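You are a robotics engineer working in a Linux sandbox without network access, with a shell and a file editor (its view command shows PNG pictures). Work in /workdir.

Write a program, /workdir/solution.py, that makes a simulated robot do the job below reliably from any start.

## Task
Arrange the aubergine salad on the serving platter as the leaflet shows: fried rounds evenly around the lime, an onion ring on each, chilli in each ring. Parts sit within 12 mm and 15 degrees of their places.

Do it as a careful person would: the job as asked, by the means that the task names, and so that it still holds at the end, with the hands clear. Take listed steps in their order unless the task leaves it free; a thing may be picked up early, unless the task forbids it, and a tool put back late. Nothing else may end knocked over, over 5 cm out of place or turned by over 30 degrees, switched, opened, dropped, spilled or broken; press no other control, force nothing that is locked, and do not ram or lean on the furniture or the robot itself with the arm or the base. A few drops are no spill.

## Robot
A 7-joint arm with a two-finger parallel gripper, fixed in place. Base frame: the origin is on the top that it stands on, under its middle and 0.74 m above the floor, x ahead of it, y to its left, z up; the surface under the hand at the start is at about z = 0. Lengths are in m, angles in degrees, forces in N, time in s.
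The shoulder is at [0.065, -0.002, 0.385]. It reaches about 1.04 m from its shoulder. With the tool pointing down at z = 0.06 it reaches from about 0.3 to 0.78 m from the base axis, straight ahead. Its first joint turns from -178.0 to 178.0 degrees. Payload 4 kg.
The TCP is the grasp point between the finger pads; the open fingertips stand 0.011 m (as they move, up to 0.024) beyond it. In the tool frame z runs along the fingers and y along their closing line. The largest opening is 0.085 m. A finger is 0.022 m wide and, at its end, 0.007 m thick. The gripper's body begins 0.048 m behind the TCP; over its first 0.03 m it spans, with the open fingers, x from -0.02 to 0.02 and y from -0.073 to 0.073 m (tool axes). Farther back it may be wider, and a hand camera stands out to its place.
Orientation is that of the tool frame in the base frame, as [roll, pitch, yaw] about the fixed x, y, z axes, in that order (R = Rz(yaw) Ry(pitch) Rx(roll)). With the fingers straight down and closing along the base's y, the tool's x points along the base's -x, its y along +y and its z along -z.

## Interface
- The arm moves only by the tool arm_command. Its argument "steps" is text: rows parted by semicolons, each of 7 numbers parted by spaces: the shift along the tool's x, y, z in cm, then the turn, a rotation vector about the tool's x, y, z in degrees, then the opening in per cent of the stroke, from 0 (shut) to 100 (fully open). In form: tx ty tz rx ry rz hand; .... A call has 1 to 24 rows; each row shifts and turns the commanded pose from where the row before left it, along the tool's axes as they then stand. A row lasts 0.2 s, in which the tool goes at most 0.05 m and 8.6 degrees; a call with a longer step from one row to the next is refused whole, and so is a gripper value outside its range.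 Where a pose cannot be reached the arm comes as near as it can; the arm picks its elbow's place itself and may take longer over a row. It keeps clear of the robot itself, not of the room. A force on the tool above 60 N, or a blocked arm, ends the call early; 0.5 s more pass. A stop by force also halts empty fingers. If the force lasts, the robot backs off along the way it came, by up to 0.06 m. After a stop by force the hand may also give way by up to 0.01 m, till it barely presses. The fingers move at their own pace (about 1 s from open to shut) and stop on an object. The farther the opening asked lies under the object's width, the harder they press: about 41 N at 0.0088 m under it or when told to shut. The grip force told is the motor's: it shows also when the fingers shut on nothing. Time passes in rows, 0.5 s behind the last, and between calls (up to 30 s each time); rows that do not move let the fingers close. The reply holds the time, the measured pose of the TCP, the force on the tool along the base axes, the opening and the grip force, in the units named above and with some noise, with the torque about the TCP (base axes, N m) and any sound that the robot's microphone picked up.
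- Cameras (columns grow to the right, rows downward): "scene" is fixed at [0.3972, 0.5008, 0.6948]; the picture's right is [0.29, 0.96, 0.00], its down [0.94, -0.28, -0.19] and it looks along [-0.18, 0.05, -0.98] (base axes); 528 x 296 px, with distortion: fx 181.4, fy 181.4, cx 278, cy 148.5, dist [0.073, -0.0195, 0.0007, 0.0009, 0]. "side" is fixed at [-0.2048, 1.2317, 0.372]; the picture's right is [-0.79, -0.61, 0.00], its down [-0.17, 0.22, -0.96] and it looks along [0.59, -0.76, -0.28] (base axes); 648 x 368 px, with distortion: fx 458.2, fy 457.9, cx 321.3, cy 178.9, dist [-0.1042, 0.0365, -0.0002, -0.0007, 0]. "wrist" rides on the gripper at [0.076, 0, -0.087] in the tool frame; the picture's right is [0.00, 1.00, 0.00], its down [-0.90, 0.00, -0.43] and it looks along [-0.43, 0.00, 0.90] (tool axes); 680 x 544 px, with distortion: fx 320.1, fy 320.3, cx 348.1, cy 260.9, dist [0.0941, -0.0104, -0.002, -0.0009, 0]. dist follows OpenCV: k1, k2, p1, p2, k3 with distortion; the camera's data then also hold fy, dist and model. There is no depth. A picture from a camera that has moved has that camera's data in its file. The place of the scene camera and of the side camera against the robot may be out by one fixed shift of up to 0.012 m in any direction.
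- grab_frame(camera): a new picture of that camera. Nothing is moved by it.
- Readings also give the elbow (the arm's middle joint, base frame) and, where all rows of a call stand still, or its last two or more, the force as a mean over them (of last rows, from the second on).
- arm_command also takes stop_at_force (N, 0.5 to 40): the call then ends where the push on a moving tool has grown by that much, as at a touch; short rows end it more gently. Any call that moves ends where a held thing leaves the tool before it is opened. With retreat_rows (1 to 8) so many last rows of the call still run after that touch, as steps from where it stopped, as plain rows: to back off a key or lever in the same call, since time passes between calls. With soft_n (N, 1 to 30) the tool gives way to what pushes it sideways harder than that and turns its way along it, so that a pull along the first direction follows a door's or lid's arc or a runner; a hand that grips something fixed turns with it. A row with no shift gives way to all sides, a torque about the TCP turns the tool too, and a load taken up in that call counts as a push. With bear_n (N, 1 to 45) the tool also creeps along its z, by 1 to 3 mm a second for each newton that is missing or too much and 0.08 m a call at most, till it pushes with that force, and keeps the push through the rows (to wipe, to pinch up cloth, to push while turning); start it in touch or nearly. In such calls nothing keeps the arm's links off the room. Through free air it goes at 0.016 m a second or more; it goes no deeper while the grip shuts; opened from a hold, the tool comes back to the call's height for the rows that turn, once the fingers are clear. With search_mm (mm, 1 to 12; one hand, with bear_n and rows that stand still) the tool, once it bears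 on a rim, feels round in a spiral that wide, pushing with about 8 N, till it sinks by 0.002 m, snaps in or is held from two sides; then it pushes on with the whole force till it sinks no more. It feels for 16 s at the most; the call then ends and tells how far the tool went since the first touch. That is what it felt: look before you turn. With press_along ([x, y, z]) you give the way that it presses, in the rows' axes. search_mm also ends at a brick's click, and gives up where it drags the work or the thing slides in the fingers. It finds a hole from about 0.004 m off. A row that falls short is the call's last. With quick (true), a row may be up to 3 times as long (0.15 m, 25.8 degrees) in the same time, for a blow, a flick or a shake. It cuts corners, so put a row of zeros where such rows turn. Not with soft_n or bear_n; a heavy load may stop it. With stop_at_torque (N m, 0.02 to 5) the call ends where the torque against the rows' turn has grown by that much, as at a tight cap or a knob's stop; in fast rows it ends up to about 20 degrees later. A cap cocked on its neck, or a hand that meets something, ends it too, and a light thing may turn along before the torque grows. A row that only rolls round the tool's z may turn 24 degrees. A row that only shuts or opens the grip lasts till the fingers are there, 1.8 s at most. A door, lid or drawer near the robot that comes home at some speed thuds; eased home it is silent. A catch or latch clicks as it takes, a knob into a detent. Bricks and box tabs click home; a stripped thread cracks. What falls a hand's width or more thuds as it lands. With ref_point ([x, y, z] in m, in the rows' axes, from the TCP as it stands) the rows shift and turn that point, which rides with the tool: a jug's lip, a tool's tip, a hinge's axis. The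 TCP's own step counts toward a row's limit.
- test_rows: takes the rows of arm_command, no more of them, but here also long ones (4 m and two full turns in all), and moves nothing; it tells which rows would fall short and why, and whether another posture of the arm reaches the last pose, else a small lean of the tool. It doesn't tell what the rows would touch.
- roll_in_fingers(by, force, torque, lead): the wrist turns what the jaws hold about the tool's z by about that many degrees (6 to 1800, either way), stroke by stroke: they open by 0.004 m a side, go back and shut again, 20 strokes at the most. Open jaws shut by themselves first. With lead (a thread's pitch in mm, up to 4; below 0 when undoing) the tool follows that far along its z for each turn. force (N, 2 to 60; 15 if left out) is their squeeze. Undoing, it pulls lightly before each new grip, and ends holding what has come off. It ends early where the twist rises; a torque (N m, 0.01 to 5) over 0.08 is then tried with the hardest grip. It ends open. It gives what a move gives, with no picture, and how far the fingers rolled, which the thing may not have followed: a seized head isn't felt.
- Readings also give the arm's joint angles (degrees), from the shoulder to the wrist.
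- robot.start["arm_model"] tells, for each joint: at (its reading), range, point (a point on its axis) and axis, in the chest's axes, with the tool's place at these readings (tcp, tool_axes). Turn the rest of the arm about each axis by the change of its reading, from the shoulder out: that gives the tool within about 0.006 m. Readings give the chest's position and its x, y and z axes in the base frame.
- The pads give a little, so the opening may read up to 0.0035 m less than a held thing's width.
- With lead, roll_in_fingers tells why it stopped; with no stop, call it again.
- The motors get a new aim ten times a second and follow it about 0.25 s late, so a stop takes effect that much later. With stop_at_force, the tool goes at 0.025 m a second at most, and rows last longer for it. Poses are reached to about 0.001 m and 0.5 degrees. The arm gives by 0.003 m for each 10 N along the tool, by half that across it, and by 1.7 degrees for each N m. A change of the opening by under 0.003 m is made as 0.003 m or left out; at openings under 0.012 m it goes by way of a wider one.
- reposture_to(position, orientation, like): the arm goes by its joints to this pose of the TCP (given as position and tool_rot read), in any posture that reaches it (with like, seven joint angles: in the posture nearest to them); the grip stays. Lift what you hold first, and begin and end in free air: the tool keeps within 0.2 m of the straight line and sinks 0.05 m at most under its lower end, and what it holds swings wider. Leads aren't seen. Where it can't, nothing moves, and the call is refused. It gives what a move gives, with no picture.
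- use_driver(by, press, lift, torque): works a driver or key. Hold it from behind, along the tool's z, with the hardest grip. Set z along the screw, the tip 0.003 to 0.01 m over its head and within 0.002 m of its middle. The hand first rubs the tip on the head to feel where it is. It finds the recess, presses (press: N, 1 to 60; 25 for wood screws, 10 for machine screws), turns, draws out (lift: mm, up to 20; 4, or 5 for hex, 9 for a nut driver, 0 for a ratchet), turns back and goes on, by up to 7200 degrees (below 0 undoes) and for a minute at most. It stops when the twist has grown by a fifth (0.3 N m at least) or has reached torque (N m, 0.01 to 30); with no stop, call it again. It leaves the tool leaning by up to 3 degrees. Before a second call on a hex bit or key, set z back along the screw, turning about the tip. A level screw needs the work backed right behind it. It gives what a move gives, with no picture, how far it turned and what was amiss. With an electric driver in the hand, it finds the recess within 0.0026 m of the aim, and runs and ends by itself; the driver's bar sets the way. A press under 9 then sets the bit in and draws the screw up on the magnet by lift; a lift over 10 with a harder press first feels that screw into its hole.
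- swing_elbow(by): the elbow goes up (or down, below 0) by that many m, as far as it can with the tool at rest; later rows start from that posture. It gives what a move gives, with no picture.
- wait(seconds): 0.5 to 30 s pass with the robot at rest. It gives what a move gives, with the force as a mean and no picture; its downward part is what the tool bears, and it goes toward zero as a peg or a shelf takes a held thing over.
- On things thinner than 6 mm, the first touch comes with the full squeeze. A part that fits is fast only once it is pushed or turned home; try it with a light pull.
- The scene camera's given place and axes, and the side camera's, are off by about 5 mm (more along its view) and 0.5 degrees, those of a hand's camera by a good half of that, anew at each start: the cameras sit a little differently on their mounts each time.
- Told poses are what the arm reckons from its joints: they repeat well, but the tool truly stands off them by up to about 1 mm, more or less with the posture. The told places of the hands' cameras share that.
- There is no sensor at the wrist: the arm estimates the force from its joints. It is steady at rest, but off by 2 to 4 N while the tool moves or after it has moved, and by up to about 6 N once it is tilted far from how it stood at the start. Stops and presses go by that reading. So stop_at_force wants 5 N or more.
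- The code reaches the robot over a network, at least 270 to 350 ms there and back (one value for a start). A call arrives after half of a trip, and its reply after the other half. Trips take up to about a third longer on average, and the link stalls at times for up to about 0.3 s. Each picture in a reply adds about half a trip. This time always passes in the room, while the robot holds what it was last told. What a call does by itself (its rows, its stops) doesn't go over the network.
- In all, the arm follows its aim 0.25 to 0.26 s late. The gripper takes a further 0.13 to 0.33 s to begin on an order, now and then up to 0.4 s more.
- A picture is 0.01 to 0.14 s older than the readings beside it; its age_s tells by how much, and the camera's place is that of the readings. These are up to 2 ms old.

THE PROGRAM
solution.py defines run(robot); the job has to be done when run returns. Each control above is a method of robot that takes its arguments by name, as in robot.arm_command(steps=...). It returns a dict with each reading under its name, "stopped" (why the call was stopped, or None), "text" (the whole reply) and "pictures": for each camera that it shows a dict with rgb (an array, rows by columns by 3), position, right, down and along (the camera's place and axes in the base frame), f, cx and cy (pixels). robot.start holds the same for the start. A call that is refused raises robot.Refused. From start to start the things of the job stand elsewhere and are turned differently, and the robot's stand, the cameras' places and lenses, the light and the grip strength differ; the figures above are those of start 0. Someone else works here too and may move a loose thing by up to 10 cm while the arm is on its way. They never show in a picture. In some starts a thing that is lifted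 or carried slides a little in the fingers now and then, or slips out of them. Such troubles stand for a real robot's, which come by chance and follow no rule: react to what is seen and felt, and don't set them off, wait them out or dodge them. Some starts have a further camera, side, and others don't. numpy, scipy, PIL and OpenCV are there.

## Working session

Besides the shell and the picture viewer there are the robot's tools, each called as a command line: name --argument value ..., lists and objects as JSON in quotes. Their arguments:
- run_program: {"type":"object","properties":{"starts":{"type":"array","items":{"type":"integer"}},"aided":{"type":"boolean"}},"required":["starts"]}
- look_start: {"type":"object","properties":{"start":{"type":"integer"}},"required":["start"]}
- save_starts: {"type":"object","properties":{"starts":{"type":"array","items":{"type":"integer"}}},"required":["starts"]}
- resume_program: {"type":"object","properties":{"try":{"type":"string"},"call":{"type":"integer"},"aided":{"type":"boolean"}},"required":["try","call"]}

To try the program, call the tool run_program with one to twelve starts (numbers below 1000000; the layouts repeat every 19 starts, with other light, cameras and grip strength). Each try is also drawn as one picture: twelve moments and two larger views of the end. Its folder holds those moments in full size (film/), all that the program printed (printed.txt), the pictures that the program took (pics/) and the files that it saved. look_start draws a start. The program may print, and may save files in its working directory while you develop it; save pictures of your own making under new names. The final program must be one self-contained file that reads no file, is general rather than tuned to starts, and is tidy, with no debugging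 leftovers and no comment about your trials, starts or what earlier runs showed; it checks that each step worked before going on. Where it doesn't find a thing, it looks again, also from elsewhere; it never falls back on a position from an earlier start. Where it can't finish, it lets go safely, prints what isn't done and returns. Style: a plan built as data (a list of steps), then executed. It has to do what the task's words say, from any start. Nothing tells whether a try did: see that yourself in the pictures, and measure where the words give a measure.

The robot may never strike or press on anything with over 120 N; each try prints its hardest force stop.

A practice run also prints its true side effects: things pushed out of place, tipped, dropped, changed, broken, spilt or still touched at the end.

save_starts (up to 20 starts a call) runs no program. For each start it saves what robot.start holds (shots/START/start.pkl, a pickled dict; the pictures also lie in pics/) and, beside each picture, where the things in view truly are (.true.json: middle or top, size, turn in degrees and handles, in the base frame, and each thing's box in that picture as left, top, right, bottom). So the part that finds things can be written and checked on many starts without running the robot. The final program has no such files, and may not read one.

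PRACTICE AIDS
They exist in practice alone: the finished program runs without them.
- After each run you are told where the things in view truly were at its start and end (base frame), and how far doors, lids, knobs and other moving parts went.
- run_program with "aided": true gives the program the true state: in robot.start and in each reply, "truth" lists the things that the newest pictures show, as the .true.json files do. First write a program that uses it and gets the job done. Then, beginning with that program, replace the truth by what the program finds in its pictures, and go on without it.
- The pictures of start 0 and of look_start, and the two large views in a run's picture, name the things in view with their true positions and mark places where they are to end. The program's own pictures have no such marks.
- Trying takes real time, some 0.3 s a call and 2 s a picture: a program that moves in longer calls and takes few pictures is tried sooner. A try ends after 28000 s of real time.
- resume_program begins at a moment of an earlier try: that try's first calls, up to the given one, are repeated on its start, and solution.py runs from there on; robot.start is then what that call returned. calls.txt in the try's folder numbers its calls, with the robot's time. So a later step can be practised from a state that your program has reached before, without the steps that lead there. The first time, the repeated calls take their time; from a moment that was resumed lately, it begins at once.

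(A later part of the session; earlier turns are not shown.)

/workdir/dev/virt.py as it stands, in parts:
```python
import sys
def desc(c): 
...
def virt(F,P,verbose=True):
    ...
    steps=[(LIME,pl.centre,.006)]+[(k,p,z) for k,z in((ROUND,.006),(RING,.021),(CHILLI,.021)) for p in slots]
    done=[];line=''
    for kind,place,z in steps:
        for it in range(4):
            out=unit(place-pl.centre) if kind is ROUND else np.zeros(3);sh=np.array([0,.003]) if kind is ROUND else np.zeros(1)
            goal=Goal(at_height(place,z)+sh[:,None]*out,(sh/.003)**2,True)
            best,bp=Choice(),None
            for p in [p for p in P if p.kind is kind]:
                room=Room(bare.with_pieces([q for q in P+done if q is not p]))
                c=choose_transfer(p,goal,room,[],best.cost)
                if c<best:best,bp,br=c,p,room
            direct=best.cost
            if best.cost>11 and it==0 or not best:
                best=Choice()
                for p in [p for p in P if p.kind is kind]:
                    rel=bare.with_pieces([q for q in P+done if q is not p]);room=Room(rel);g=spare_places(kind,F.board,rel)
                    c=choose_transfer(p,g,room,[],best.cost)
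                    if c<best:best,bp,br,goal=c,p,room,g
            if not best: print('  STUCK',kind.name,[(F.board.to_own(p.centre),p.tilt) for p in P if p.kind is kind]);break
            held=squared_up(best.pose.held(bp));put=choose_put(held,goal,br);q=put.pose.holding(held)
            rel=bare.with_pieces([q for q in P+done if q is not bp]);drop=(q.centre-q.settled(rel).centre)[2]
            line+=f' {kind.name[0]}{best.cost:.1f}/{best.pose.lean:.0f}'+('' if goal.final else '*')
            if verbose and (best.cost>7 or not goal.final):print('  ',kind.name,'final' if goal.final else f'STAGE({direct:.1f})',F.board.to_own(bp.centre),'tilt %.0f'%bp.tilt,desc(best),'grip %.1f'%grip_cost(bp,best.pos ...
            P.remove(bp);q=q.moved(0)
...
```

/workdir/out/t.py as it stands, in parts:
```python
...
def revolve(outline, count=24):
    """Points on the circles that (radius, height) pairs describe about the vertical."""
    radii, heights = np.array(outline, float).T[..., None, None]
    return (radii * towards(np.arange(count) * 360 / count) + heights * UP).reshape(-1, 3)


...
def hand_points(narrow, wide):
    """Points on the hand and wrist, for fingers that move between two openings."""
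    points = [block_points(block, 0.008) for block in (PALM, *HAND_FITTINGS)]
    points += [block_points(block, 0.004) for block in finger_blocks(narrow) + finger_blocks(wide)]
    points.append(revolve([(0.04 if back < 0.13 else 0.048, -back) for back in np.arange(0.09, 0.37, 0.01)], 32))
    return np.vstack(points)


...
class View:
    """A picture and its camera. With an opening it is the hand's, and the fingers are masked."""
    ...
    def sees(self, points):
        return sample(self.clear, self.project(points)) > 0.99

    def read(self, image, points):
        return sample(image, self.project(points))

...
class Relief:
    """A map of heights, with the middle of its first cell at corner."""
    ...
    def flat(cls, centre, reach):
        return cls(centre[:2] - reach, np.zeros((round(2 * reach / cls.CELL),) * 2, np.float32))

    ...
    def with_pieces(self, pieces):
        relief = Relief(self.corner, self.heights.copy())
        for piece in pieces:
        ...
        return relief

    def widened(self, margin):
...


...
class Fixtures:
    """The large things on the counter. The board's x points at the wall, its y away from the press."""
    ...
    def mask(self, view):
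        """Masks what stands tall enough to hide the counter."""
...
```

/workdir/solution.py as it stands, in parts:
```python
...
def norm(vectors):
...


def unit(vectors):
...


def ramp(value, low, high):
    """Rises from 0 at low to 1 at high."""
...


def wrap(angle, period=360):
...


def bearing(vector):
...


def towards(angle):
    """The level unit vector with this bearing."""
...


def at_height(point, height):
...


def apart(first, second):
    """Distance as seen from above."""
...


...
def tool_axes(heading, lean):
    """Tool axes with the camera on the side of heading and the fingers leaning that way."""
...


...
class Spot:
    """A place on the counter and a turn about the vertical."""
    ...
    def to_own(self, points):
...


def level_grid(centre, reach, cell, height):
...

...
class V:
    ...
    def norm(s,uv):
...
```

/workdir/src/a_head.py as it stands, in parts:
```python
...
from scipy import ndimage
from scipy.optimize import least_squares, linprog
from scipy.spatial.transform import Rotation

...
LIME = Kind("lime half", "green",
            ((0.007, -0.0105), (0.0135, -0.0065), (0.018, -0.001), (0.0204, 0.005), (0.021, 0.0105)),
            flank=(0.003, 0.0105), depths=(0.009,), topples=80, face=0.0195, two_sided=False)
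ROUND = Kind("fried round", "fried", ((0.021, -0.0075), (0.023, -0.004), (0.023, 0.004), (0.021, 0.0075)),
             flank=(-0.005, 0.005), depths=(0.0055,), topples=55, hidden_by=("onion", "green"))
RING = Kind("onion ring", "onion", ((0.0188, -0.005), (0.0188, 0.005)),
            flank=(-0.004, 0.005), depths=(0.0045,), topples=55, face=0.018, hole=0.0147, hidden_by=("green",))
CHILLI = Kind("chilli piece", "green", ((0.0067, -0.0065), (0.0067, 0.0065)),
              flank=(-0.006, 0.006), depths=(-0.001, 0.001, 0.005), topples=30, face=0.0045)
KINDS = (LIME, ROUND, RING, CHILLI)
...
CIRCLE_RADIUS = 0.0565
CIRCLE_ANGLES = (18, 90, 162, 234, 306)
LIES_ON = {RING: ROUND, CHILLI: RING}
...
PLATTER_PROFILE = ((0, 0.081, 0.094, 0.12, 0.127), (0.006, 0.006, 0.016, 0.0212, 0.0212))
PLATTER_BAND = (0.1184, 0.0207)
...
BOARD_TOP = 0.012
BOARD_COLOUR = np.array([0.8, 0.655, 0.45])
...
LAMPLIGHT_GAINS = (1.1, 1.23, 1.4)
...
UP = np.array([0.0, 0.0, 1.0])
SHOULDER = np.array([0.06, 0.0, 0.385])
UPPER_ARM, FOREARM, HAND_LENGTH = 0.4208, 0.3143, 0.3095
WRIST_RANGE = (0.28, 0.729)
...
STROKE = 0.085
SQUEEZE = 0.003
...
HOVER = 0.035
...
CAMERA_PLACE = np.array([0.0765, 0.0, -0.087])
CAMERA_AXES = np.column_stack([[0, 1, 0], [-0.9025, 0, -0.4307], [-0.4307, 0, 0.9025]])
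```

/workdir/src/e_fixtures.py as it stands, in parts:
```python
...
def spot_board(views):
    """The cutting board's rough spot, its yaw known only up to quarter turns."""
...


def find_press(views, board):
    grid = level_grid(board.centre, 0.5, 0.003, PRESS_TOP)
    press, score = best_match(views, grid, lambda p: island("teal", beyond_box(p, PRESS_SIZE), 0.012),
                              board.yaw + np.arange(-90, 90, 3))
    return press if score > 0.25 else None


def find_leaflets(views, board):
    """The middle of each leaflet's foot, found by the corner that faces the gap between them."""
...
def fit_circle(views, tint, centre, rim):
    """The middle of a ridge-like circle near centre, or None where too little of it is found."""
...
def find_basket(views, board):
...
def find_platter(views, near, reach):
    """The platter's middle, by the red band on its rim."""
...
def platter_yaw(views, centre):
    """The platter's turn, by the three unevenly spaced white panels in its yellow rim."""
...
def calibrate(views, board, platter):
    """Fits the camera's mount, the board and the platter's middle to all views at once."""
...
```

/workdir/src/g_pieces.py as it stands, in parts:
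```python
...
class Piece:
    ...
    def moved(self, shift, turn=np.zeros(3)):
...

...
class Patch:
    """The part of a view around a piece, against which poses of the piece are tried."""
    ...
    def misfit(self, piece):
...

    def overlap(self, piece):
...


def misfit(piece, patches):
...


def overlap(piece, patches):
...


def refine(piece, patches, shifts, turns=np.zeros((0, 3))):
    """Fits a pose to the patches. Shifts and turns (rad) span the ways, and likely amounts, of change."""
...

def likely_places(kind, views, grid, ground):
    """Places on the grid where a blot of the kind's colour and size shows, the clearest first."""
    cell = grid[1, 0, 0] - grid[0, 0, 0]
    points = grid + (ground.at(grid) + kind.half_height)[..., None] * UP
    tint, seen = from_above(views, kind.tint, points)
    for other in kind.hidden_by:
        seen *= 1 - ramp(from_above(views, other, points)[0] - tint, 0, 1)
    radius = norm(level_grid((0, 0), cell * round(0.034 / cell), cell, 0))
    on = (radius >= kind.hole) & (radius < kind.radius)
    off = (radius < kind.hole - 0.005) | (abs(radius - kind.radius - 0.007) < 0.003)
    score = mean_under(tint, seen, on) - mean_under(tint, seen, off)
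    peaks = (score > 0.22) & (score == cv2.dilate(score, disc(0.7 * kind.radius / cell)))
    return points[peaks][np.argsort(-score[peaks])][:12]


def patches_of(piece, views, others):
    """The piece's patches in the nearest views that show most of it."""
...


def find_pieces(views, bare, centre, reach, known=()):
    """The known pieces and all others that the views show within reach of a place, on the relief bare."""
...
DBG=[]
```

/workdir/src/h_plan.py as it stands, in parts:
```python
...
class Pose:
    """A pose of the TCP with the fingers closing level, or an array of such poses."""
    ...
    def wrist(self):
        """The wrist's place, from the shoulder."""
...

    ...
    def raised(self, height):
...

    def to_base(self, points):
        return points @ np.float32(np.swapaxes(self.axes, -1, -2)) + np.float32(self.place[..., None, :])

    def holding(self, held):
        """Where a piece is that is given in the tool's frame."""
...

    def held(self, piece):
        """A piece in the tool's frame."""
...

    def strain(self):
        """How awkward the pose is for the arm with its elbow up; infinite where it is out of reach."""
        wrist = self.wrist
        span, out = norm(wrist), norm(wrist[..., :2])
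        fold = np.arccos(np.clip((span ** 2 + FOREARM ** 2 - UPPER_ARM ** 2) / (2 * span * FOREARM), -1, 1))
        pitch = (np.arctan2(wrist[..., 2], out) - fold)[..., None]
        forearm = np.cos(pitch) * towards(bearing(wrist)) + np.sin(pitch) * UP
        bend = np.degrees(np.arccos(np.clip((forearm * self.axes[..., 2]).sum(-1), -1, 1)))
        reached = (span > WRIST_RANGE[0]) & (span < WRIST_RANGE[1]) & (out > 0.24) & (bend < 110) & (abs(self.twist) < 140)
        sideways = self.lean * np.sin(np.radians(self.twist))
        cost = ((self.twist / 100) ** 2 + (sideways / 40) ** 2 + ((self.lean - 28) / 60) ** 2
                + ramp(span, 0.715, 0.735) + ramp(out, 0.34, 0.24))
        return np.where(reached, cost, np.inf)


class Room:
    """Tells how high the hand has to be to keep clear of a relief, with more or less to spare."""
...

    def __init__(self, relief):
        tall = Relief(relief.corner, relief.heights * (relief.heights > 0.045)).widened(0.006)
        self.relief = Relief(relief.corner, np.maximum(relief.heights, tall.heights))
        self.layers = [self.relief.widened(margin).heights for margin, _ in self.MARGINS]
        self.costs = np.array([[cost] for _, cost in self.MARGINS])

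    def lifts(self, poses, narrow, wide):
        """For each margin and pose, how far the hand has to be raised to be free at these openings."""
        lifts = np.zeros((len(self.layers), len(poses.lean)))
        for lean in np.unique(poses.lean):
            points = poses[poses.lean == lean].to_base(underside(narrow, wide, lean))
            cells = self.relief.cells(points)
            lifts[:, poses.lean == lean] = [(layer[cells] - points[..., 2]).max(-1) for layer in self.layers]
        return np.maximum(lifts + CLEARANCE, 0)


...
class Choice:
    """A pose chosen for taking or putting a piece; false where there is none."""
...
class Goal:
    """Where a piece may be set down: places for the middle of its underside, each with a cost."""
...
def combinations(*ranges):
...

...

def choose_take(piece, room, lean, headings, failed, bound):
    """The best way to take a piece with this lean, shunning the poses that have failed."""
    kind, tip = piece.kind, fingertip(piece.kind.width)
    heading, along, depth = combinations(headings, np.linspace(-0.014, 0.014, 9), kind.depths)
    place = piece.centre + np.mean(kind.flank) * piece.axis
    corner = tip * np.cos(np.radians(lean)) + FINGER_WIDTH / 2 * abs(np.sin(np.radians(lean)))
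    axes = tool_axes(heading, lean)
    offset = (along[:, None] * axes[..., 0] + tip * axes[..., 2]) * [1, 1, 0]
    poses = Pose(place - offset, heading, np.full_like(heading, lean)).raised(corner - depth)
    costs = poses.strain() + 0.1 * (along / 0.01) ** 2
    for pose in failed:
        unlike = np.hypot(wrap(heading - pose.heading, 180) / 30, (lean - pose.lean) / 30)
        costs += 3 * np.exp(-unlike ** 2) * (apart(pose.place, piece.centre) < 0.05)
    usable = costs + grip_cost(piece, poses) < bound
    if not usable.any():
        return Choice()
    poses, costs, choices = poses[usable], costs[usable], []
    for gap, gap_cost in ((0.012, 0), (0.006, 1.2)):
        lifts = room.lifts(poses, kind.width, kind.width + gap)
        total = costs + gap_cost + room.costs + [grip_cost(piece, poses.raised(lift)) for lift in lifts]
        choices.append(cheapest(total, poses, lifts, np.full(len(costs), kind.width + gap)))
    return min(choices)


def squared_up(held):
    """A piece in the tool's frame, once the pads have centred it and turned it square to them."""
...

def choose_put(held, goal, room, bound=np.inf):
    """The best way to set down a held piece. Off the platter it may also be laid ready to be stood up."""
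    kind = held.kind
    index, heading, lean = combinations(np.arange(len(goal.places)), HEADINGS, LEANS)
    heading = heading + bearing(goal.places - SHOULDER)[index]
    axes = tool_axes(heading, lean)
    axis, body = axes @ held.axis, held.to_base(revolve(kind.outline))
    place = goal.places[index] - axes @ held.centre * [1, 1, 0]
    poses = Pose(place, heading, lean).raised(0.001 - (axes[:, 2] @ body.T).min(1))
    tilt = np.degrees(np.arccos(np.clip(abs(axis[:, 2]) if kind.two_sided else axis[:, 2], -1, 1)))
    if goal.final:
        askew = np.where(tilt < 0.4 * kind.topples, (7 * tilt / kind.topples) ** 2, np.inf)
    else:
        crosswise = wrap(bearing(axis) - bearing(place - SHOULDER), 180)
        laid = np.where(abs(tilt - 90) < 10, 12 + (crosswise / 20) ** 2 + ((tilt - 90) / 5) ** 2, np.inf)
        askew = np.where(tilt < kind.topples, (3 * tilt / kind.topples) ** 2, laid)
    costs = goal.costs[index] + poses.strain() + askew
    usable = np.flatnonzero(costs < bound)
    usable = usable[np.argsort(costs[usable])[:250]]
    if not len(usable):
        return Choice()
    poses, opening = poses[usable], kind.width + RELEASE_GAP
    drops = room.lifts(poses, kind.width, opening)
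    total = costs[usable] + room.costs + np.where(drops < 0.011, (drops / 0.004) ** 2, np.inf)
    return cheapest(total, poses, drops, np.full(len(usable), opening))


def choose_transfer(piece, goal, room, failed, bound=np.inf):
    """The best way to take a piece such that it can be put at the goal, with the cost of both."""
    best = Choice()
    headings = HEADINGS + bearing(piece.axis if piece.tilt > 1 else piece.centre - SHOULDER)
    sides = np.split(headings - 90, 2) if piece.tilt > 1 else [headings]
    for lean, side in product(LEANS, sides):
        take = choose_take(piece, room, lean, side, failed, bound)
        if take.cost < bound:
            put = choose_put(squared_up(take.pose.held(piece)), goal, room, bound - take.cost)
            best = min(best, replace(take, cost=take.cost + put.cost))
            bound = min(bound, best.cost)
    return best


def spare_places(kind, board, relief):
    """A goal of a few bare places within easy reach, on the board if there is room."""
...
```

```bash
cd /workdir && python - <<'E'
s=open('src/a_head.py').read()
s=s.replace('from scipy.optimize import least_squares, linprog','from scipy.optimize import least_squares').replace('import Rotation','import Rotation, Slerp')
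s=s.rstrip('\n')+'''

# The survey: places of the camera in the board's frame, each with a twist of the hand.
SURVEY = (((-0.03, -0.03, 0.42), 0), ((0.14, -0.1, 0.42), -35), ((-0.03, -0.2, 0.4), 30), ((-0.22, -0.05, 0.42), 60),
          ((-0.22, 0.15, 0.42), 0), ((-0.03, 0.22, 0.4), -40), ((-0.02, 0.27, 0.3), 0), ((0.03, 0.0, 0.33), 70))
TOLERANCE, TILT_TOLERANCE = 0.0085, 12
MOST_MOVES, MOST_SURVEYS = 70, 10

'''
open('src/a_head.py','w').write(s)
s=open('src/h_plan.py').read()
s=s.replace('''    def to_base(self, points):
        return points @ np.float32(np.swap''','''    def within_reach(self):
        """The pose, drawn in toward the shoulder if the arm is too short for it."""
        level = self.wrist * [1, 1, 0]
        excess = norm(level) - np.sqrt(WRIST_RANGE[1] ** 2 - self.wrist[..., 2] ** 2)
        return Pose(self.place - unit(level) * np.maximum(excess, 0)[..., None], self.heading, self.lean)

    def unlike(self, other):
        """By how many degrees the two hands' ways of gripping differ."""
        return np.hypot(wrap(self.heading - other.heading), self.lean - other.lean)

    def to_base(self, points):
        return points @ np.float32(np.swap''')
s=s.replace('''    costs = poses.strain() + 0.1 * (along / 0.01) ** 2
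    for pose in failed:
        unlike = np.hypot(wrap(heading - pose.heading, 180) / 30, (lean - pose.lean) / 30)
        costs += 3 * np.exp(-unlike ** 2) * (apart(pose.place, piece.centre) < 0.05)
''','''    costs = room.effort(poses) + 0.1 * (along / 0.01) ** 2
''')
s=s.replace('headings, failed, bound):','headings, bound):').replace(', shunning the poses that have failed','').replace('room, failed, bound=np.inf','room, bound=np.inf').replace('side, failed, bound)','side, bound)')
s=s.replace('goal.costs[index] + poses.strain()','goal.costs[index] + room.effort(poses)')
s=s.replace('''    def __init__(self, relief):
''','''    def __init__(self, relief, hand, failures):
        self.hand, self.failures = hand, failures
''')
s=s.replace('''    def lifts(self''','''    def effort(self, poses):
        """The poses' strain, and more for turning the hand or for being like a pose that has failed."""
        costs = poses.strain() + 0.5 * ((poses.unlike(self.hand) > 6) | (apart(poses.place, self.hand.place) > 0.015))
        for failed in self.failures:
            costs += 3 * np.exp(-(poses.unlike(failed) / 25) ** 2) * (apart(poses.place, failed.place) < 0.02)
        return costs

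    def lifts(self''')
s=s.replace('+ ramp(span, 0.715, 0.735)','+ 2 * ramp(self.lean, 45, 65) + ramp(span, 0.715, 0.735)')
s+='''
def viewpoints(place, relief, twist, last=None):
    """Two poses that show a place from different sides; the second may be given."""
    heading, lean, distance = combinations(bearing(place - SHOULDER) + np.arange(-90, 91, 15),
                                           np.arange(0.0, 56, 5), (0.2, 0.24, 0.29, 0.36))
    axes = tool_axes(heading, lean)
    sight = axes @ unit(CAMERA_AXES @ [0, 0.2, -1])
    poses = Pose(place + distance[:, None] * sight - axes @ CAMERA_PLACE, heading, lean)
    hand = poses.to_base(hand_points(STROKE, STROKE)[::7])
    ray = place + np.arange(0.04, 0.3, 0.005)[:, None, None] * sight
    crowded = (relief.at(hand) + 0.03 > hand[..., 2]).any(1)
    blind = (relief.at(ray) > ray[..., 2]).any(0)
    costs = (poses.strain() + ((poses.twist - twist) / 50) ** 2 + 12 * (1 - sight[:, 2]) + 10 * distance
             + 1000 * crowded + 5 * blind)
    last = last or poses[costs.argmin()]
    other_sight = unit(last.place + last.axes @ CAMERA_PLACE - place)
    spread = np.degrees(np.arccos(np.clip(sight @ other_sight, -1, 1)))
    return poses[(costs + 8 * ramp(spread, 28, 0)).argmin()], last


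def route(start, end, relief, points):
    """Poses from above the start to above the end, no higher than the hand needs to clear the relief."""
    def blend(first, second):
        return np.linspace(first, second, 60)

    way, lean = blend(bearing(start.wrist), bearing(end.wrist)), blend(start.lean, end.lean)
    heading = way + blend(start.twist, end.twist)
    place = SHOULDER + blend(norm(start.wrist[:2]), norm(end.wrist[:2]))[:, None] * towards(way)
    poses = Pose((place + HAND_LENGTH * tool_axes(heading, lean)[..., 2]) * [1, 1, 0], heading, lean)
    heights = blend(start.place[2], end.place[2])
    for _ in range(2):
        hand = poses.raised(heights).within_reach().to_base(points)
        heights = heights + np.maximum((relief.at(hand) - hand[..., 2]).max(1) + 0.015, 0)
        heights = np.minimum(np.maximum.accumulate(heights), np.maximum.accumulate(heights[::-1])[::-1])
        if heights.max() > 0.6:
            return None
    return poses.raised(heights).within_reach()

'''
open('src/h_plan.py','w').write(s)
E
sed -i 's/Room(bare.with_pieces(\[q for q in P+done if q is not p\]))/Room(bare.with_pieces([q for q in P+done if q is not p]),H0,[])/; s/Room(rel)/Room(rel,H0,[])/; s/room,\[\],best.cost/room,best.cost/; s/^import sys/H0=Pose(UP,0.,0.)/' dev/virt.py
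cat > src/i_arm.py <<'E'

# ---------------------------------------------------------------- moving the arm

class Snag(Exception):
    """Something didn't go as planned, and may be tried again."""


class Stuck(Exception):
    """The job can't go on."""


class Arm:
    def __init__(self, robot):
        self.robot, self.reading, self.opening = robot, robot.start, STROKE

    @property
    def place(self):
        return np.array(self.reading["position"], float)

    @property
    def turn(self):
        return Rotation.from_euler("xyz", self.reading["tool_rot"], degrees=True)

    @property
    def pose(self):
        _, closing, pointing = self.turn.as_matrix().T
        ahead = unit(np.cross(UP, closing))
        return Pose(self.place, bearing(ahead), np.degrees(np.arctan2(pointing @ ahead, -pointing[2])))

    @property
    def grips(self):
        return self.reading["finger_force"] > 1

    def send(self, rows, **stops):
        """Runs rows of shifts and turns; tells whether they ran to their end."""
        for first in range(0, len(rows), 24):
            steps = "; ".join(" ".join(f"{value:.4f}" for value in (*row, 100 * self.opening / STROKE))
                              for row in rows[first:first + 24])
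            self.reading = self.robot.arm_command(steps=steps, **stops)
            if self.reading["stopped"]:
                return False
        return True

    def follow(self, legs, **stops):
        """Moves along legs (places, tool axes, longest stride), easing in and out of each."""
        place, turn, rows = self.place, self.turn, []
        for places, axes, stride in legs:
            places = np.vstack([place, places])
            turns = Rotation.from_matrix(np.vstack([turn.as_matrix(), axes.reshape(-1, 3)]).reshape(-1, 3, 3))
            angles = np.degrees((turns[:-1].inv() * turns[1:]).magnitude())
            effort = np.r_[0, np.cumsum(np.maximum(norm(np.diff(places, axis=0)) / stride, angles / 7) + 1e-6)]
            paces = np.r_[0.5, np.ones(int(effort[-1])), 0.5]
            marks = np.minimum(np.cumsum(paces) / paces.sum(), 1) * effort[-1]
            for mark, next_turn in zip(marks, Slerp(effort, turns)(marks)):
                next_place = np.array([np.interp(mark, effort, column) for column in places.T])
                rows.append([*100 * turn.inv().apply(next_place - place), *(turn.inv() * next_turn).as_rotvec(degrees=True)])
                place, turn = next_place, next_turn
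        return self.send(rows + [np.zeros(6)], **stops)

    def move(self, pose, stride=0.015, **stops):
        return self.follow([(pose.place, pose.axes, stride)], **stops)

    def lower(self, pose):
        """Goes straight down to a pose, stopping at a touch. Gives the height that is left."""
        over = pose.raised(self.place[2] - pose.place[2]).within_reach()
        self.follow([(over.place, over.axes, 0.005), (pose.place, pose.axes, 0.004)], stop_at_force=6)
        return self.place[2] - pose.place[2]

    def set_opening(self, opening):
        if opening != self.opening:
            self.opening = opening
            self.send(np.zeros((2, 6)))

    def is_at(self, pose):
        return norm(self.place - pose.place) < 0.005 and self.pose.unlike(pose) < 3

    def go_home(self, way):
        """Rises, then takes a posture with the elbow up and the camera outward, facing this way."""
        axes, drawn_in = self.turn.as_matrix(), SHOULDER + 0.42 * towards(bearing(self.place - SHOULDER))
        self.follow([(at_height(self.place, max(self.place[2], 0.2)), axes, 0.03), (at_height(drawn_in, 0.4), axes, 0.04)])
        self.reading = self.robot.reposture_to(
            position=at_height(SHOULDER + 0.42 * towards(way), 0.38).tolist(),
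            orientation=Rotation.from_matrix(tool_axes(way, 10)).as_euler("xyz", degrees=True).tolist(),
            like=[float(way), 15, 0, 100, 0, 55, 0])

E
cat > src/j_job.py <<'E'

# ---------------------------------------------------------------- the job

@dataclass(frozen=True)
class Step:
    """One piece to be placed, at a radius and an angle in the platter's frame."""
    kind: Kind
    radius: float = 0.0
    angle: float = 0.0

    def __str__(self):
        return f"{self.kind.name} " + (f"at {self.angle} degrees" if self.radius else "in the middle")

    def place(self, platter):
        return platter.to_base(self.radius * towards(self.angle))


def make_plan(platter):
    """The leaflet's steps in its order; each layer goes from the far side to the near one."""
    circle_steps = [Step(ROUND, CIRCLE_RADIUS, angle) for angle in CIRCLE_ANGLES]
    circle_steps.sort(key=lambda step: -apart(step.place(platter), SHOULDER))
    return [Step(LIME)] + [replace(step, kind=kind) for kind in (ROUND, RING, CHILLI) for step in circle_steps]


class Job:
    def __init__(self, robot):
        self.robot, self.arm = robot, Arm(robot)
        self.mount, self.gains = np.zeros(6), LAMPLIGHT_GAINS
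        self.fixtures, self.bare = None, Relief.flat(SHOULDER, 0.1)
        self.plan, self.pieces, self.held = [], [], None
        self.failures, self.surveys, self.unfound = [], 0, 0

    # ---- what is known

    def relief(self, without=None):
        return self.bare.with_pieces(piece for piece in self.pieces if piece is not without)

    def room(self, without=None):
        return Room(self.relief(without), self.arm.pose, self.failures)

    def piece_for(self, step):
        """The piece that sits as the step asks, or None."""
        seat = PLATTER_PROFILE[1][0]
        if step.kind in LIES_ON:
            if not self.piece_for(replace(step, kind=LIES_ON[step.kind])):
                return None
            seat += 2 * ROUND.half_height
        place = at_height(step.place(self.fixtures.platter), seat + step.kind.half_height)
        return next((piece for piece in self.pieces if piece.kind is step.kind and piece.tilt < TILT_TOLERANCE
                     and norm(piece.centre - place) < TOLERANCE), None)

    def undone(self):
        return [step for step in self.plan if not self.piece_for(step)]

    def missing(self):
        """How many of the pieces that the plan needs haven't been found."""
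        return sum(max(0, sum(step.kind is kind for step in self.plan) - sum(piece.kind is kind for piece in self.pieces))
                   for kind in KINDS)

    def goal(self, step, kind, without=None):
        """Where the step wants its piece; with no step, places to set a piece aside."""
        if step is None:
            return spare_places(kind, self.fixtures.board, self.relief(without))
        place = at_height(step.place(self.fixtures.platter), PLATTER_PROFILE[1][0])
        shifts = np.zeros((1, 3))
        if kind is ROUND:
            shifts = np.array([[0], [0.003]]) * towards(self.fixtures.platter.yaw + step.angle)
        elif kind in LIES_ON:
            base = self.piece_for(replace(step, kind=LIES_ON[kind]))
            if not base:
                raise Snag(f"the {LIES_ON[kind].name} under it has moved")
            place = at_height(base.centre + 0.3 * (place - base.centre), place[2] + 2 * ROUND.half_height)
        return Goal(place + shifts, norm(shifts) / 0.003, final=True)

    # ---- looking

    def picture(self):
        opening = self.arm.reading["grip_width"]
        view = View(self.robot.grab_frame(camera="wrist")["pictures"]["wrist"], opening, self.mount, self.gains)
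        if self.fixtures:
            self.fixtures.mask(view)
        return view

    def picture_from(self, pose):
        self.travel(pose)
        return self.picture()

    def find_board(self):
        """The board's rough spot, from the first pictures or else from a look around."""
        pictures = self.robot.start["pictures"]
        views = [View(pictures["scene"]), View(pictures["wrist"], self.arm.reading["grip_width"])]
        for way in (None, 0, 45, 90, -45, -90):
            if way is not None:
                self.arm.go_home(way)
                views = views[-2:] + [self.picture_from(Pose(at_height(SHOULDER + 0.5 * towards(way), 0.4), way, 30))]
            board = spot_board(views)
            press = board and find_press(views, board)
            if press:
                return turned_to(board, bearing(press.centre - board.centre) + 75)
        raise Stuck("the cutting board can't be found")

    def survey(self, board):
        """Maps the whole counter. Every other survey looks from other places."""
        if self.surveys == MOST_SURVEYS:
            raise Stuck("not every piece can be found")
        spread, sense = ((1, 1), (1.3, -1))[self.surveys % 2]
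        self.surveys += 1
        pictures = []
        for (x, y, z), twist in SURVEY:
            offset = board.to_base([x * spread, y * spread, 0]) - SHOULDER
            way, out = bearing(offset), max(norm(offset[:2]), 0.38)
            heading, lean = way + sense * twist, 25 if abs(twist) < 45 and out > 0.44 else 12
            camera = at_height(SHOULDER + out * towards(way), z)
            self.travel(Pose(camera - tool_axes(heading, lean) @ CAMERA_PLACE, heading, lean))
            self.arm.set_opening(STROKE)
            pictures.append(self.robot.grab_frame(camera="wrist")["pictures"]["wrist"])
        views = [View(picture, STROKE, self.mount, self.gains) for picture in pictures]
        board = turned_to(spot_board(views) or board, board.yaw)
        self.gains = white_balance(views, board)
        views = [View(picture, STROKE, self.mount, self.gains) for picture in pictures]
        platter = find_platter(views, board.centre, 0.45)
        if platter is None:
            return self.survey(board)
        self.mount, board, platter = calibrate(views, board, platter)
        views = [View(picture, STROKE, self.mount, self.gains) for picture in pictures]
        press, leaflets = find_press(views, board), find_leaflets(views, board)
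        if not press or len(leaflets) < 2:
            return self.survey(board)
        self.fixtures = Fixtures(board, Spot(platter, platter_yaw(views, platter)), press, find_basket(views, board), leaflets)
        self.bare = self.fixtures.relief()
        for view in views:
            self.fixtures.mask(view)
        self.pieces = find_pieces(views, self.bare, board.centre, 0.56)
        self.unfound = self.missing()

    def platter_shift(self, views):
        centre = fit_circle(views, "red", self.fixtures.platter.centre, PLATTER_BAND)
        return np.inf if centre is None else apart(centre, self.fixtures.platter.centre)

    def update(self, views, place, reach=0.13):
        """Replaces what is known of the pieces near a place by what the views show."""
        def shown(piece):
            return apart(piece.centre, place) < reach - 0.01 and any(
                patch.in_sight > 0.9 for patch in patches_of(piece, views, ()))

        self.pieces = find_pieces(views, self.bare, place, reach, [piece for piece in self.pieces if not shown(piece)])

    def views_of(self, place, twist=0):
        first, second = viewpoints(place, self.relief().widened(0.015), twist)
        self.travel(first)
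        self.arm.set_opening(STROKE)
        return [self.picture(), self.picture_from(second)]

    def look_at_platter(self, twist=0):
        views = self.views_of(self.fixtures.platter.centre + 0.03 * UP, twist)
        if self.platter_shift(views) > 0.002:
            centre = find_platter(views, self.fixtures.platter.centre, 0.15)
            if centre is None or apart(centre, self.fixtures.platter.centre) > 0.015:
                return self.survey(self.fixtures.board)
            self.fixtures.platter = Spot(centre, platter_yaw(views, centre))
            self.bare = self.fixtures.relief()
        self.update(views, self.fixtures.platter.centre)

    # ---- handling

    def travel(self, end):
        """Moves over everything on the counter to a pose."""
        arm, end = self.arm, end.within_reach()
        points = hand_points(arm.opening, arm.opening)[::3]
        if self.held:
            points = np.vstack([points, self.held.to_base(revolve(self.held.kind.outline))])
        way = route(arm.pose, end, self.relief().widened(0.015), points)
        if way is None:
            raise Snag("there is no free way")
        legs = [(way.place, way.axes, 0.035)]
        if way.place[0, 2] > arm.place[2] + 0.003:
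            legs.insert(0, (way.place[0], way.axes[0], 0.02))
        if way.place[-1, 2] > end.place[2] + 0.0005:
            legs.append((end.place, end.axes, 0.02))
        if not arm.follow(legs) or not (arm.is_at(end) or arm.move(end) and arm.is_at(end)):
            raise Snag(arm.reading["stopped"] or "the arm fell short")

    def check_grip(self):
        """Looks how the held piece sits in the fingers, and gives that view."""
        if not self.arm.grips:
            raise Snag("nothing is between the fingers")
        view, pose = self.picture(), self.arm.pose
        self.held = pose.held(fit_held(pose.holding(self.held), view, pose.axes[:, 1], self.pieces))
        return view

    def take(self, piece, step, choice):
        arm = self.arm
        aside, hover = viewpoints(piece.centre, self.relief().widened(0.015), choice.pose.twist, choice.pose.raised(HOVER))
        views = [self.picture_from(aside)]
        arm.set_opening(choice.opening)
        self.update(views + [self.picture_from(hover)], piece.centre)
        piece = next((seen for seen in self.pieces if seen.kind is piece.kind and apart(seen.centre, piece.centre) < 0.006), None)
        if not piece:
            raise Snag("the piece isn't where it was")
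        choice = choose_transfer(piece, self.goal(step, piece.kind, piece), self.room(piece))
        if not choice:
            raise Snag("the piece can't be taken as planned")
        self.hover_over(choice.pose)
        arm.set_opening(choice.opening)
        self.failures.append(choice.pose)
        reached = arm.lower(choice.pose) < 0.003
        if reached:
            arm.set_opening(piece.kind.width - SQUEEZE)
        if reached and arm.grips:
            self.held = squared_up(arm.pose.held(piece))
            self.pieces.remove(piece)
        else:
            arm.set_opening(choice.opening)
        arm.move(choice.pose.raised(HOVER).within_reach(), 0.008)
        self.check_grip()
        self.failures.pop()

    def hover_over(self, pose):
        """Goes to just above a pose, unless the hand is there; tells whether it was."""
        there = apart(self.arm.place, pose.place) < 0.007 and self.arm.pose.unlike(pose) < 7
        if not there:
            self.travel(pose.raised(HOVER))
        return there

    def put(self, step):
        arm = self.arm
        for _ in range(4):
            choice = choose_put(self.held, self.goal(step, self.held.kind), self.room())
            if not choice:
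                raise Snag("the piece can't be put down as it is held")
            if self.hover_over(choice.pose):
                break
            view = self.check_grip()
            if step and self.platter_shift([view]) > 0.004:
                raise Snag("the platter isn't where it was")
        reached = arm.lower(choice.pose) < (0.007 if step else 0.02)
        if reached or not arm.grips:
            arm.set_opening(choice.opening)
            self.pieces.append(arm.pose.holding(self.held))
            self.held = None
        arm.move(choice.pose.raised(HOVER).within_reach(), 0.008)
        if not reached:
            self.failures.append(choice.pose)
            raise Snag("the piece didn't get down to its place")

    # ---- working through the plan

    def covered(self, piece):
        return any(other.centre[2] > piece.centre[2] + 0.004
                   and apart(other.centre, piece.centre) < other.kind.radius + piece.kind.radius - 0.004
                   for other in self.pieces)

    def best_move(self, pieces, step, bound=np.inf):
        """The cheapest transfer of one of the pieces to the step's place, or aside if there is no step."""
        best, best_piece = Choice(), None
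        for piece in pieces:
            choice = choose_transfer(piece, self.goal(step, piece.kind, piece), self.room(piece), min(bound, best.cost))
            if choice.cost < min(bound, best.cost):
                best, best_piece = choice, piece
        return best_piece, step, best

    def next_move(self, step):
        """The move that best serves a step. Stray pieces on the platter go first."""
        placed = [self.piece_for(other) for other in self.plan]
        loose = [piece for piece in self.pieces if piece not in placed]
        strays = [piece for piece in loose if apart(piece.centre, self.fixtures.platter.centre) < 0.11]
        wanted = strays or [piece for piece in loose if piece.kind is step.kind]
        free = [piece for piece in wanted if not self.covered(piece)]
        direct = self.best_move([piece for piece in free if piece.kind is step.kind and len(strays) < 2], step)
        bound = direct[2].cost - 4
        if 0 < bound < np.inf:
            spare = self.goal(None, step.kind).places[0] + step.kind.half_height * UP
            bound -= self.best_move([Piece(step.kind, spare)], step)[2].cost
        aside = self.best_move(free, None, bound)
        if aside[2] or direct[2]:
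            return aside if aside[2] else direct
        return self.best_move([piece for piece in self.pieces if piece not in wanted and not self.covered(piece) and any(
            apart(piece.centre, other.centre) < piece.kind.radius + other.kind.radius + 0.012 for other in wanted)], None)

    def advance(self, step):
        """Makes one move for a step, and looks at what came of it."""
        piece, step, choice = self.next_move(step)
        if not choice:
            return self.survey(self.fixtures.board)
        left = len(self.undone())
        self.take(piece, step, choice)
        self.put(step)
        if step is None:
            place = self.pieces[-1].centre
            self.update(self.views_of(place), place)
        self.look_at_platter()
        if len(self.undone()) > left - bool(step):
            self.look_at_platter(twist=50)

    def recover(self):
        """Sets aside what is still held, then looks at what may have changed."""
        place = at_height(self.arm.place, 0.02)
        if self.held and self.arm.grips:
            self.put(None)
        self.held = None
        self.update(self.views_of(place), place)
        self.look_at_platter()

    def execute(self):
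        snagged = False
        for _ in range(MOST_MOVES):
            try:
                if snagged:
                    self.recover()
                    snagged = False
                if self.missing() > self.unfound:
                    self.survey(self.fixtures.board)
                if not self.undone():
                    return
                self.advance(self.undone()[0])
            except Snag as snag:
                print(f"Trying again: {snag}.")
                if snagged:
                    self.arm.go_home(bearing(self.fixtures.board.centre - SHOULDER))
                snagged = True
        raise Stuck("too many moves have failed")


def run(robot):
    job = Job(robot)
    try:
        board = job.find_board()
        job.arm.go_home(bearing(board.centre - SHOULDER))
        job.survey(board)
        job.plan = make_plan(job.fixtures.platter)
        job.execute()
        print("The salad is arranged.")
    except (Stuck, Snag, robot.Refused) as trouble:
        print(f"Stopping: {trouble}. Not done: {', '.join(map(str, job.undone())) or 'the whole salad'}.")
E
python - <<'E'
s=open('/workdir/src/e_fixtures.py').read()
s=s.replace('''def find_press(''','''def turned_to(board, yaw):
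    """The board's spot, turned by quarter turns to be nearest to this yaw."""
    return Spot(board.centre, yaw + wrap(board.yaw - yaw, 90))


def white_balance(views, board):
    """The gains that give the board its true colour."""
    grid = board.to_base(level_grid((0, 0), 0.12, 0.005, BOARD_TOP))
    return BOARD_COLOUR / np.median(np.vstack([view.read(view.rgb, grid)[view.sees(grid)] for view in views[:4]]), 0)


def find_press(''')
open('/workdir/src/e_fixtures.py','w').write(s)
s=open('/workdir/src/g_pieces.py').read()
s=s.replace('''def likely_places(''','''def fit_held(piece, view, closing, others):
    """The pose of a piece that may have slid or swivelled between fingers that close along a line."""
    across = unit(np.cross(closing, view.place - piece.centre))
    shifts = np.array([0.005 * across, 0.001 * closing])
    slid = refine(piece, [Patch(view, piece)], shifts)
    patches = [Patch(view, slid)]
    slid = refine(slid, patches, shifts)
    turned = min((slid.moved(0, angle * closing) for angle in np.radians(np.arange(-75, 91, 15))),
                 key=lambda trial: misfit(trial, patches))
    turned = refine(turned, patches, shifts, 0.3 * closing[None])
    DBG.append((misfit(slid, patches), misfit(turned, patches), np.degrees(np.arccos(min(1, abs(turned.axis @ piece.axis)))), overlap(slid, patches), 1000 * (slid.centre - piece.centre) @ across, 1000 * (slid.centre - piece.centre) @ closing))
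    return turned if misfit(turned, patches) < 0.6 * misfit(slid, patches) - 0.02 else slid


def likely_places(''')
open('/workdir/src/g_pieces.py','w').write(s)
E
cat > dev/debug.py <<'E'


# ======== development wrappers (not part of the final file)
import pickle, time, traceback, functools
np.set_printoptions(precision=2, suppress=True, linewidth=220)
LOG = []; SNAPS = []; UPD = []
def log(*a): LOG.append(' '.join(str(x) for x in a))
def P(j, p):
    if p is None: return 'None'
    b = j.fixtures.board
    return f"{p.kind.name.split()[0]}{np.round(b.to_own(p.centre) * 1000).astype(int).tolist()}t{p.tilt:.0f}"
def PO(p): return f"lean {p.lean:.0f} tw {p.twist:.0f} z {p.place[2] * 1000:.1f}"
def wrapm(cls, name, after=None, before=None):
    f = getattr(cls, name)
    @functools.wraps(f)
    def g(self, *a, **k):
        if before: before(self, *a, **k)
        r = f(self, *a, **k)
        if after: after(self, r, *a, **k)
        return r
    setattr(cls, name, g)
class Spy:
    def __init__(s, robot): s._r = robot; s.start = robot.start; s.Refused = robot.Refused; s.n = 0
    def __getattr__(s, n):
        f = getattr(s._r, n)
        def g(**k):
            s.n += 1; r = f(**k)
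            if n == 'grab_frame':
                p = dict(r['pictures'][k['camera']]); r['pictures'][k['camera']]['idx'] = len(SNAPS)
                p['rgb'] = cv2.imencode('.jpg', p['rgb'][..., ::-1], [1, 97, cv2.IMWRITE_JPEG_SAMPLING_FACTOR, cv2.IMWRITE_JPEG_SAMPLING_FACTOR_444])[1]
                SNAPS.append(dict(pic=p, truth=r.get('truth'), reading={k: v for k, v in JOB[0].arm.reading.items() if k in ('position', 'tool_rot', 'grip_width')}, call=s.n))
            elif r.get('stopped') or r.get('sound'): log('    !!', s.n, n, r.get('stopped'), r.get('sound'), r.get('contact_force'))
            if 'joint angles' in r and (abs(r['joint angles'][2]) > 70 or abs(r['joint angles'][4]) > 130 or abs(r['joint angles'][6]) > 168 or r['elbow'][2] < .42) and s.n > 3: log('    joints', s.n, r['joint angles'], r['elbow'])
            return r
        return g
JOB = []
wrapm(Job, '__init__', lambda j, r, *a: JOB.append(j))
wrapm(View, '__init__', lambda v, r, pic, *a, **k: setattr(v, 'idx', pic.get('idx')))
def state(j):
    F = j.fixtures; sp = lambda s: s and (s.centre, s.yaw)
    return dict(mount=j.mount, gains=j.gains, fix=[sp(F.board), sp(F.platter), sp(F.press), sp(F.basket), [sp(l) for l in F.leaflets]], pieces=[(KINDS.index(p.kind), p.centre, p.axis) for p in j.pieces])
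def surveyed(j, r, b):
    UPD.append(dict(views=list(range(len(SNAPS) - 8, len(SNAPS))), place=j.fixtures.board.centre, reach=.56, **state(j)))
    log(f'SURVEY u{len(UPD) - 1} pics..{len(SNAPS) - 1}', [sum(p.kind is k for p in j.pieces) for k in KINDS], 'platter r %.3f' % apart(j.fixtures.platter.centre, SHOULDER), [P(j, p) for p in j.pieces if p.tilt > 5])
wrapm(Job, 'survey', surveyed)
wrapm(Job, 'next_move', lambda j, r, step: log(f'[{j.robot.n} t{j.arm.reading["time_s"]:.0f}] {step}:', P(j, r[0]), 'direct' if r[1] else 'ASIDE', f'cost {r[2].cost:.1f}', PO(r[2].pose) if r[2] else ''))
def upd0(j, *a, **k): j._old = list(j.pieces)
def upd1(j, r, views, place, reach=.13):
    UPD.append(dict(views=[v.idx for v in views], place=place, reach=reach, **state(j)))
    same = lambda p, q: p.kind is q.kind and norm(p.centre - q.centre) < .003 and abs(p.axis @ q.axis) > .98
    gone = [P(j, p) for p in j._old if not any(same(p, q) for q in j.pieces)]; new = [P(j, p) + str(np.round(p.dbg[0][:3], 2)) + str(np.round(p.dbg[1], 2)) for p in j.pieces if not any(same(p, q) for q in j._old)]
    if gone or new: log(f'    u{len(UPD) - 1}', [v.idx for v in views], 'gone', *gone, 'new', *new)
wrapm(Job, 'update', upd1, upd0)
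wrapm(Job, 'check_grip', lambda j, r: log(f'    held p{r.idx}', np.round(DBG[-1], 2), 'w %.1f F %.1f' % (j.arm.reading['grip_width'] * 1000, j.arm.reading['finger_force'])))
wrapm(Job, 'platter_shift', lambda j, r, v: r > .002 and log('    platter shift', [x.idx for x in v], round(r * 1000, 1) if r < 9 else r))
wrapm(Arm, 'lower', lambda a, r, pose: log('    lower', PO(pose), 'err', np.round((a.place - pose.place) * 1000, 1), 'F', a.reading['contact_force']))
_run = run; _print = print
def print(*a): log('>>', *a)
def run(robot):
    t0 = time.process_time()
    try: _run(Spy(robot))
    except Exception: log(traceback.format_exc())
    j = JOB[0]
    log('END robot time', j.arm.reading['time_s'], 'cpu', round(time.process_time() - t0), 'pics', len(SNAPS))
    open('log.txt', 'w').write('\n'.join(LOG) + '\n'); pickle.dump(dict(snaps=SNAPS, upd=UPD), open('dbg.pkl', 'wb'))
    _print('\n'.join(l[:200] for l in LOG if l.startswith(('>>', 'END', 'Trace')))[-700:])
E
cat > dev/build.sh <<'E'
#!/bin/bash
cd /workdir
if [ "$1" = final ]; then cat src/*.py > solution.py; else cat src/*.py dev/debug.py > solution.py; fi
python -c "import solution" && wc -l solution.py
E
chmod +x dev/build.sh; dev/build.sh
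```

```text
1556 solution.py
```

run_program --starts '[0]' --aided true

```text
start 0: the program ran to its end; ended at 913 s after 408 calls; force stops 0; side effects: none; picture: runs/008_start0/film.png
truly, at the start (base frame, m): serving platter middle [0.27, 0.749, 0.011], turned -85.0 degrees; lime half middle [0.481, 0.43, 0.011], turned -180.0 degrees; fried aubergine round middle [0.118, 0.574, 0.013], turned -178.0 degrees; red onion ring middle [0.388, 0.365, 0.017], turned 69.0 degrees; green chilli piece middle [0.086, 0.507, 0.007], turned -174.0 degrees; fried aubergine round middle [0.239, 0.473, 0.019], turned 36.0 degrees; red onion ring middle [0.315, 0.495, 0.017], turned 0.0 degrees; green chilli piece middle [0.259, 0.359, 0.019], turned 126.0 degrees; fried aubergine round middle [0.19, 0.556, 0.019], turned -24.0 degrees; red onion ring middle [0.385, 0.495, 0.017], turned 0.0 degrees; green chilli piece middle [0.242, 0.414, 0.019], turned -77.0 degrees; fried aubergine round middle [0.162, 0.481, 0.019], turned -71.0 degrees; red onion ring middle [0.321, 0.344, 0.017], turned 154.0 degrees; green chilli piece middle [0.108, 0.38, 0.007], turned -104.0 degrees; fried aubergine round middle [0.11, 0.299, 0.007], turned -178.0 degrees; red onion ring middle [0.306, 0.428, 0.017], turned 105.0 degrees
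truly, at the end (base frame, m): serving platter middle [0.27, 0.749, 0.011], turned -85.0 degrees; lime half middle [0.269, 0.749, 0.017], turned -160.0 degrees; fried aubergine round middle [0.226, 0.713, 0.013], turned -147.0 degrees; red onion ring middle [0.292, 0.697, 0.026], turned 104.0 degrees; green chilli piece middle [0.281, 0.805, 0.027], turned -180.0 degrees; fried aubergine round middle [0.282, 0.805, 0.013], turned 41.0 degrees; red onion ring middle [0.325, 0.755, 0.026], turned 5.0 degrees; green chilli piece middle [0.221, 0.78, 0.027], turned 153.0 degrees; fried aubergine round middle [0.325, 0.754, 0.013], turned -51.0 degrees; red onion ring middle [0.283, 0.805, 0.026], turned 18.0 degrees; green chilli piece middle [0.324, 0.756, 0.027], turned -70.0 degrees; fried aubergine round middle [0.22, 0.779, 0.013], turned -40.0 degrees; red onion ring middle [0.226, 0.713, 0.026], turned 168.0 degrees; green chilli piece middle [0.29, 0.695, 0.027], turned -81.0 degrees; fried aubergine round middle [0.291, 0.697, 0.013], turned 173.0 degrees; red onion ring middle [0.221, 0.78, 0.026], turned 131.0 degrees
>> Trying again: the platter isn't where it was.
>> Trying again: the platter isn't where it was.
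>> The salad is arranged.
END robot time 912.4 cpu 158 pics 140
```

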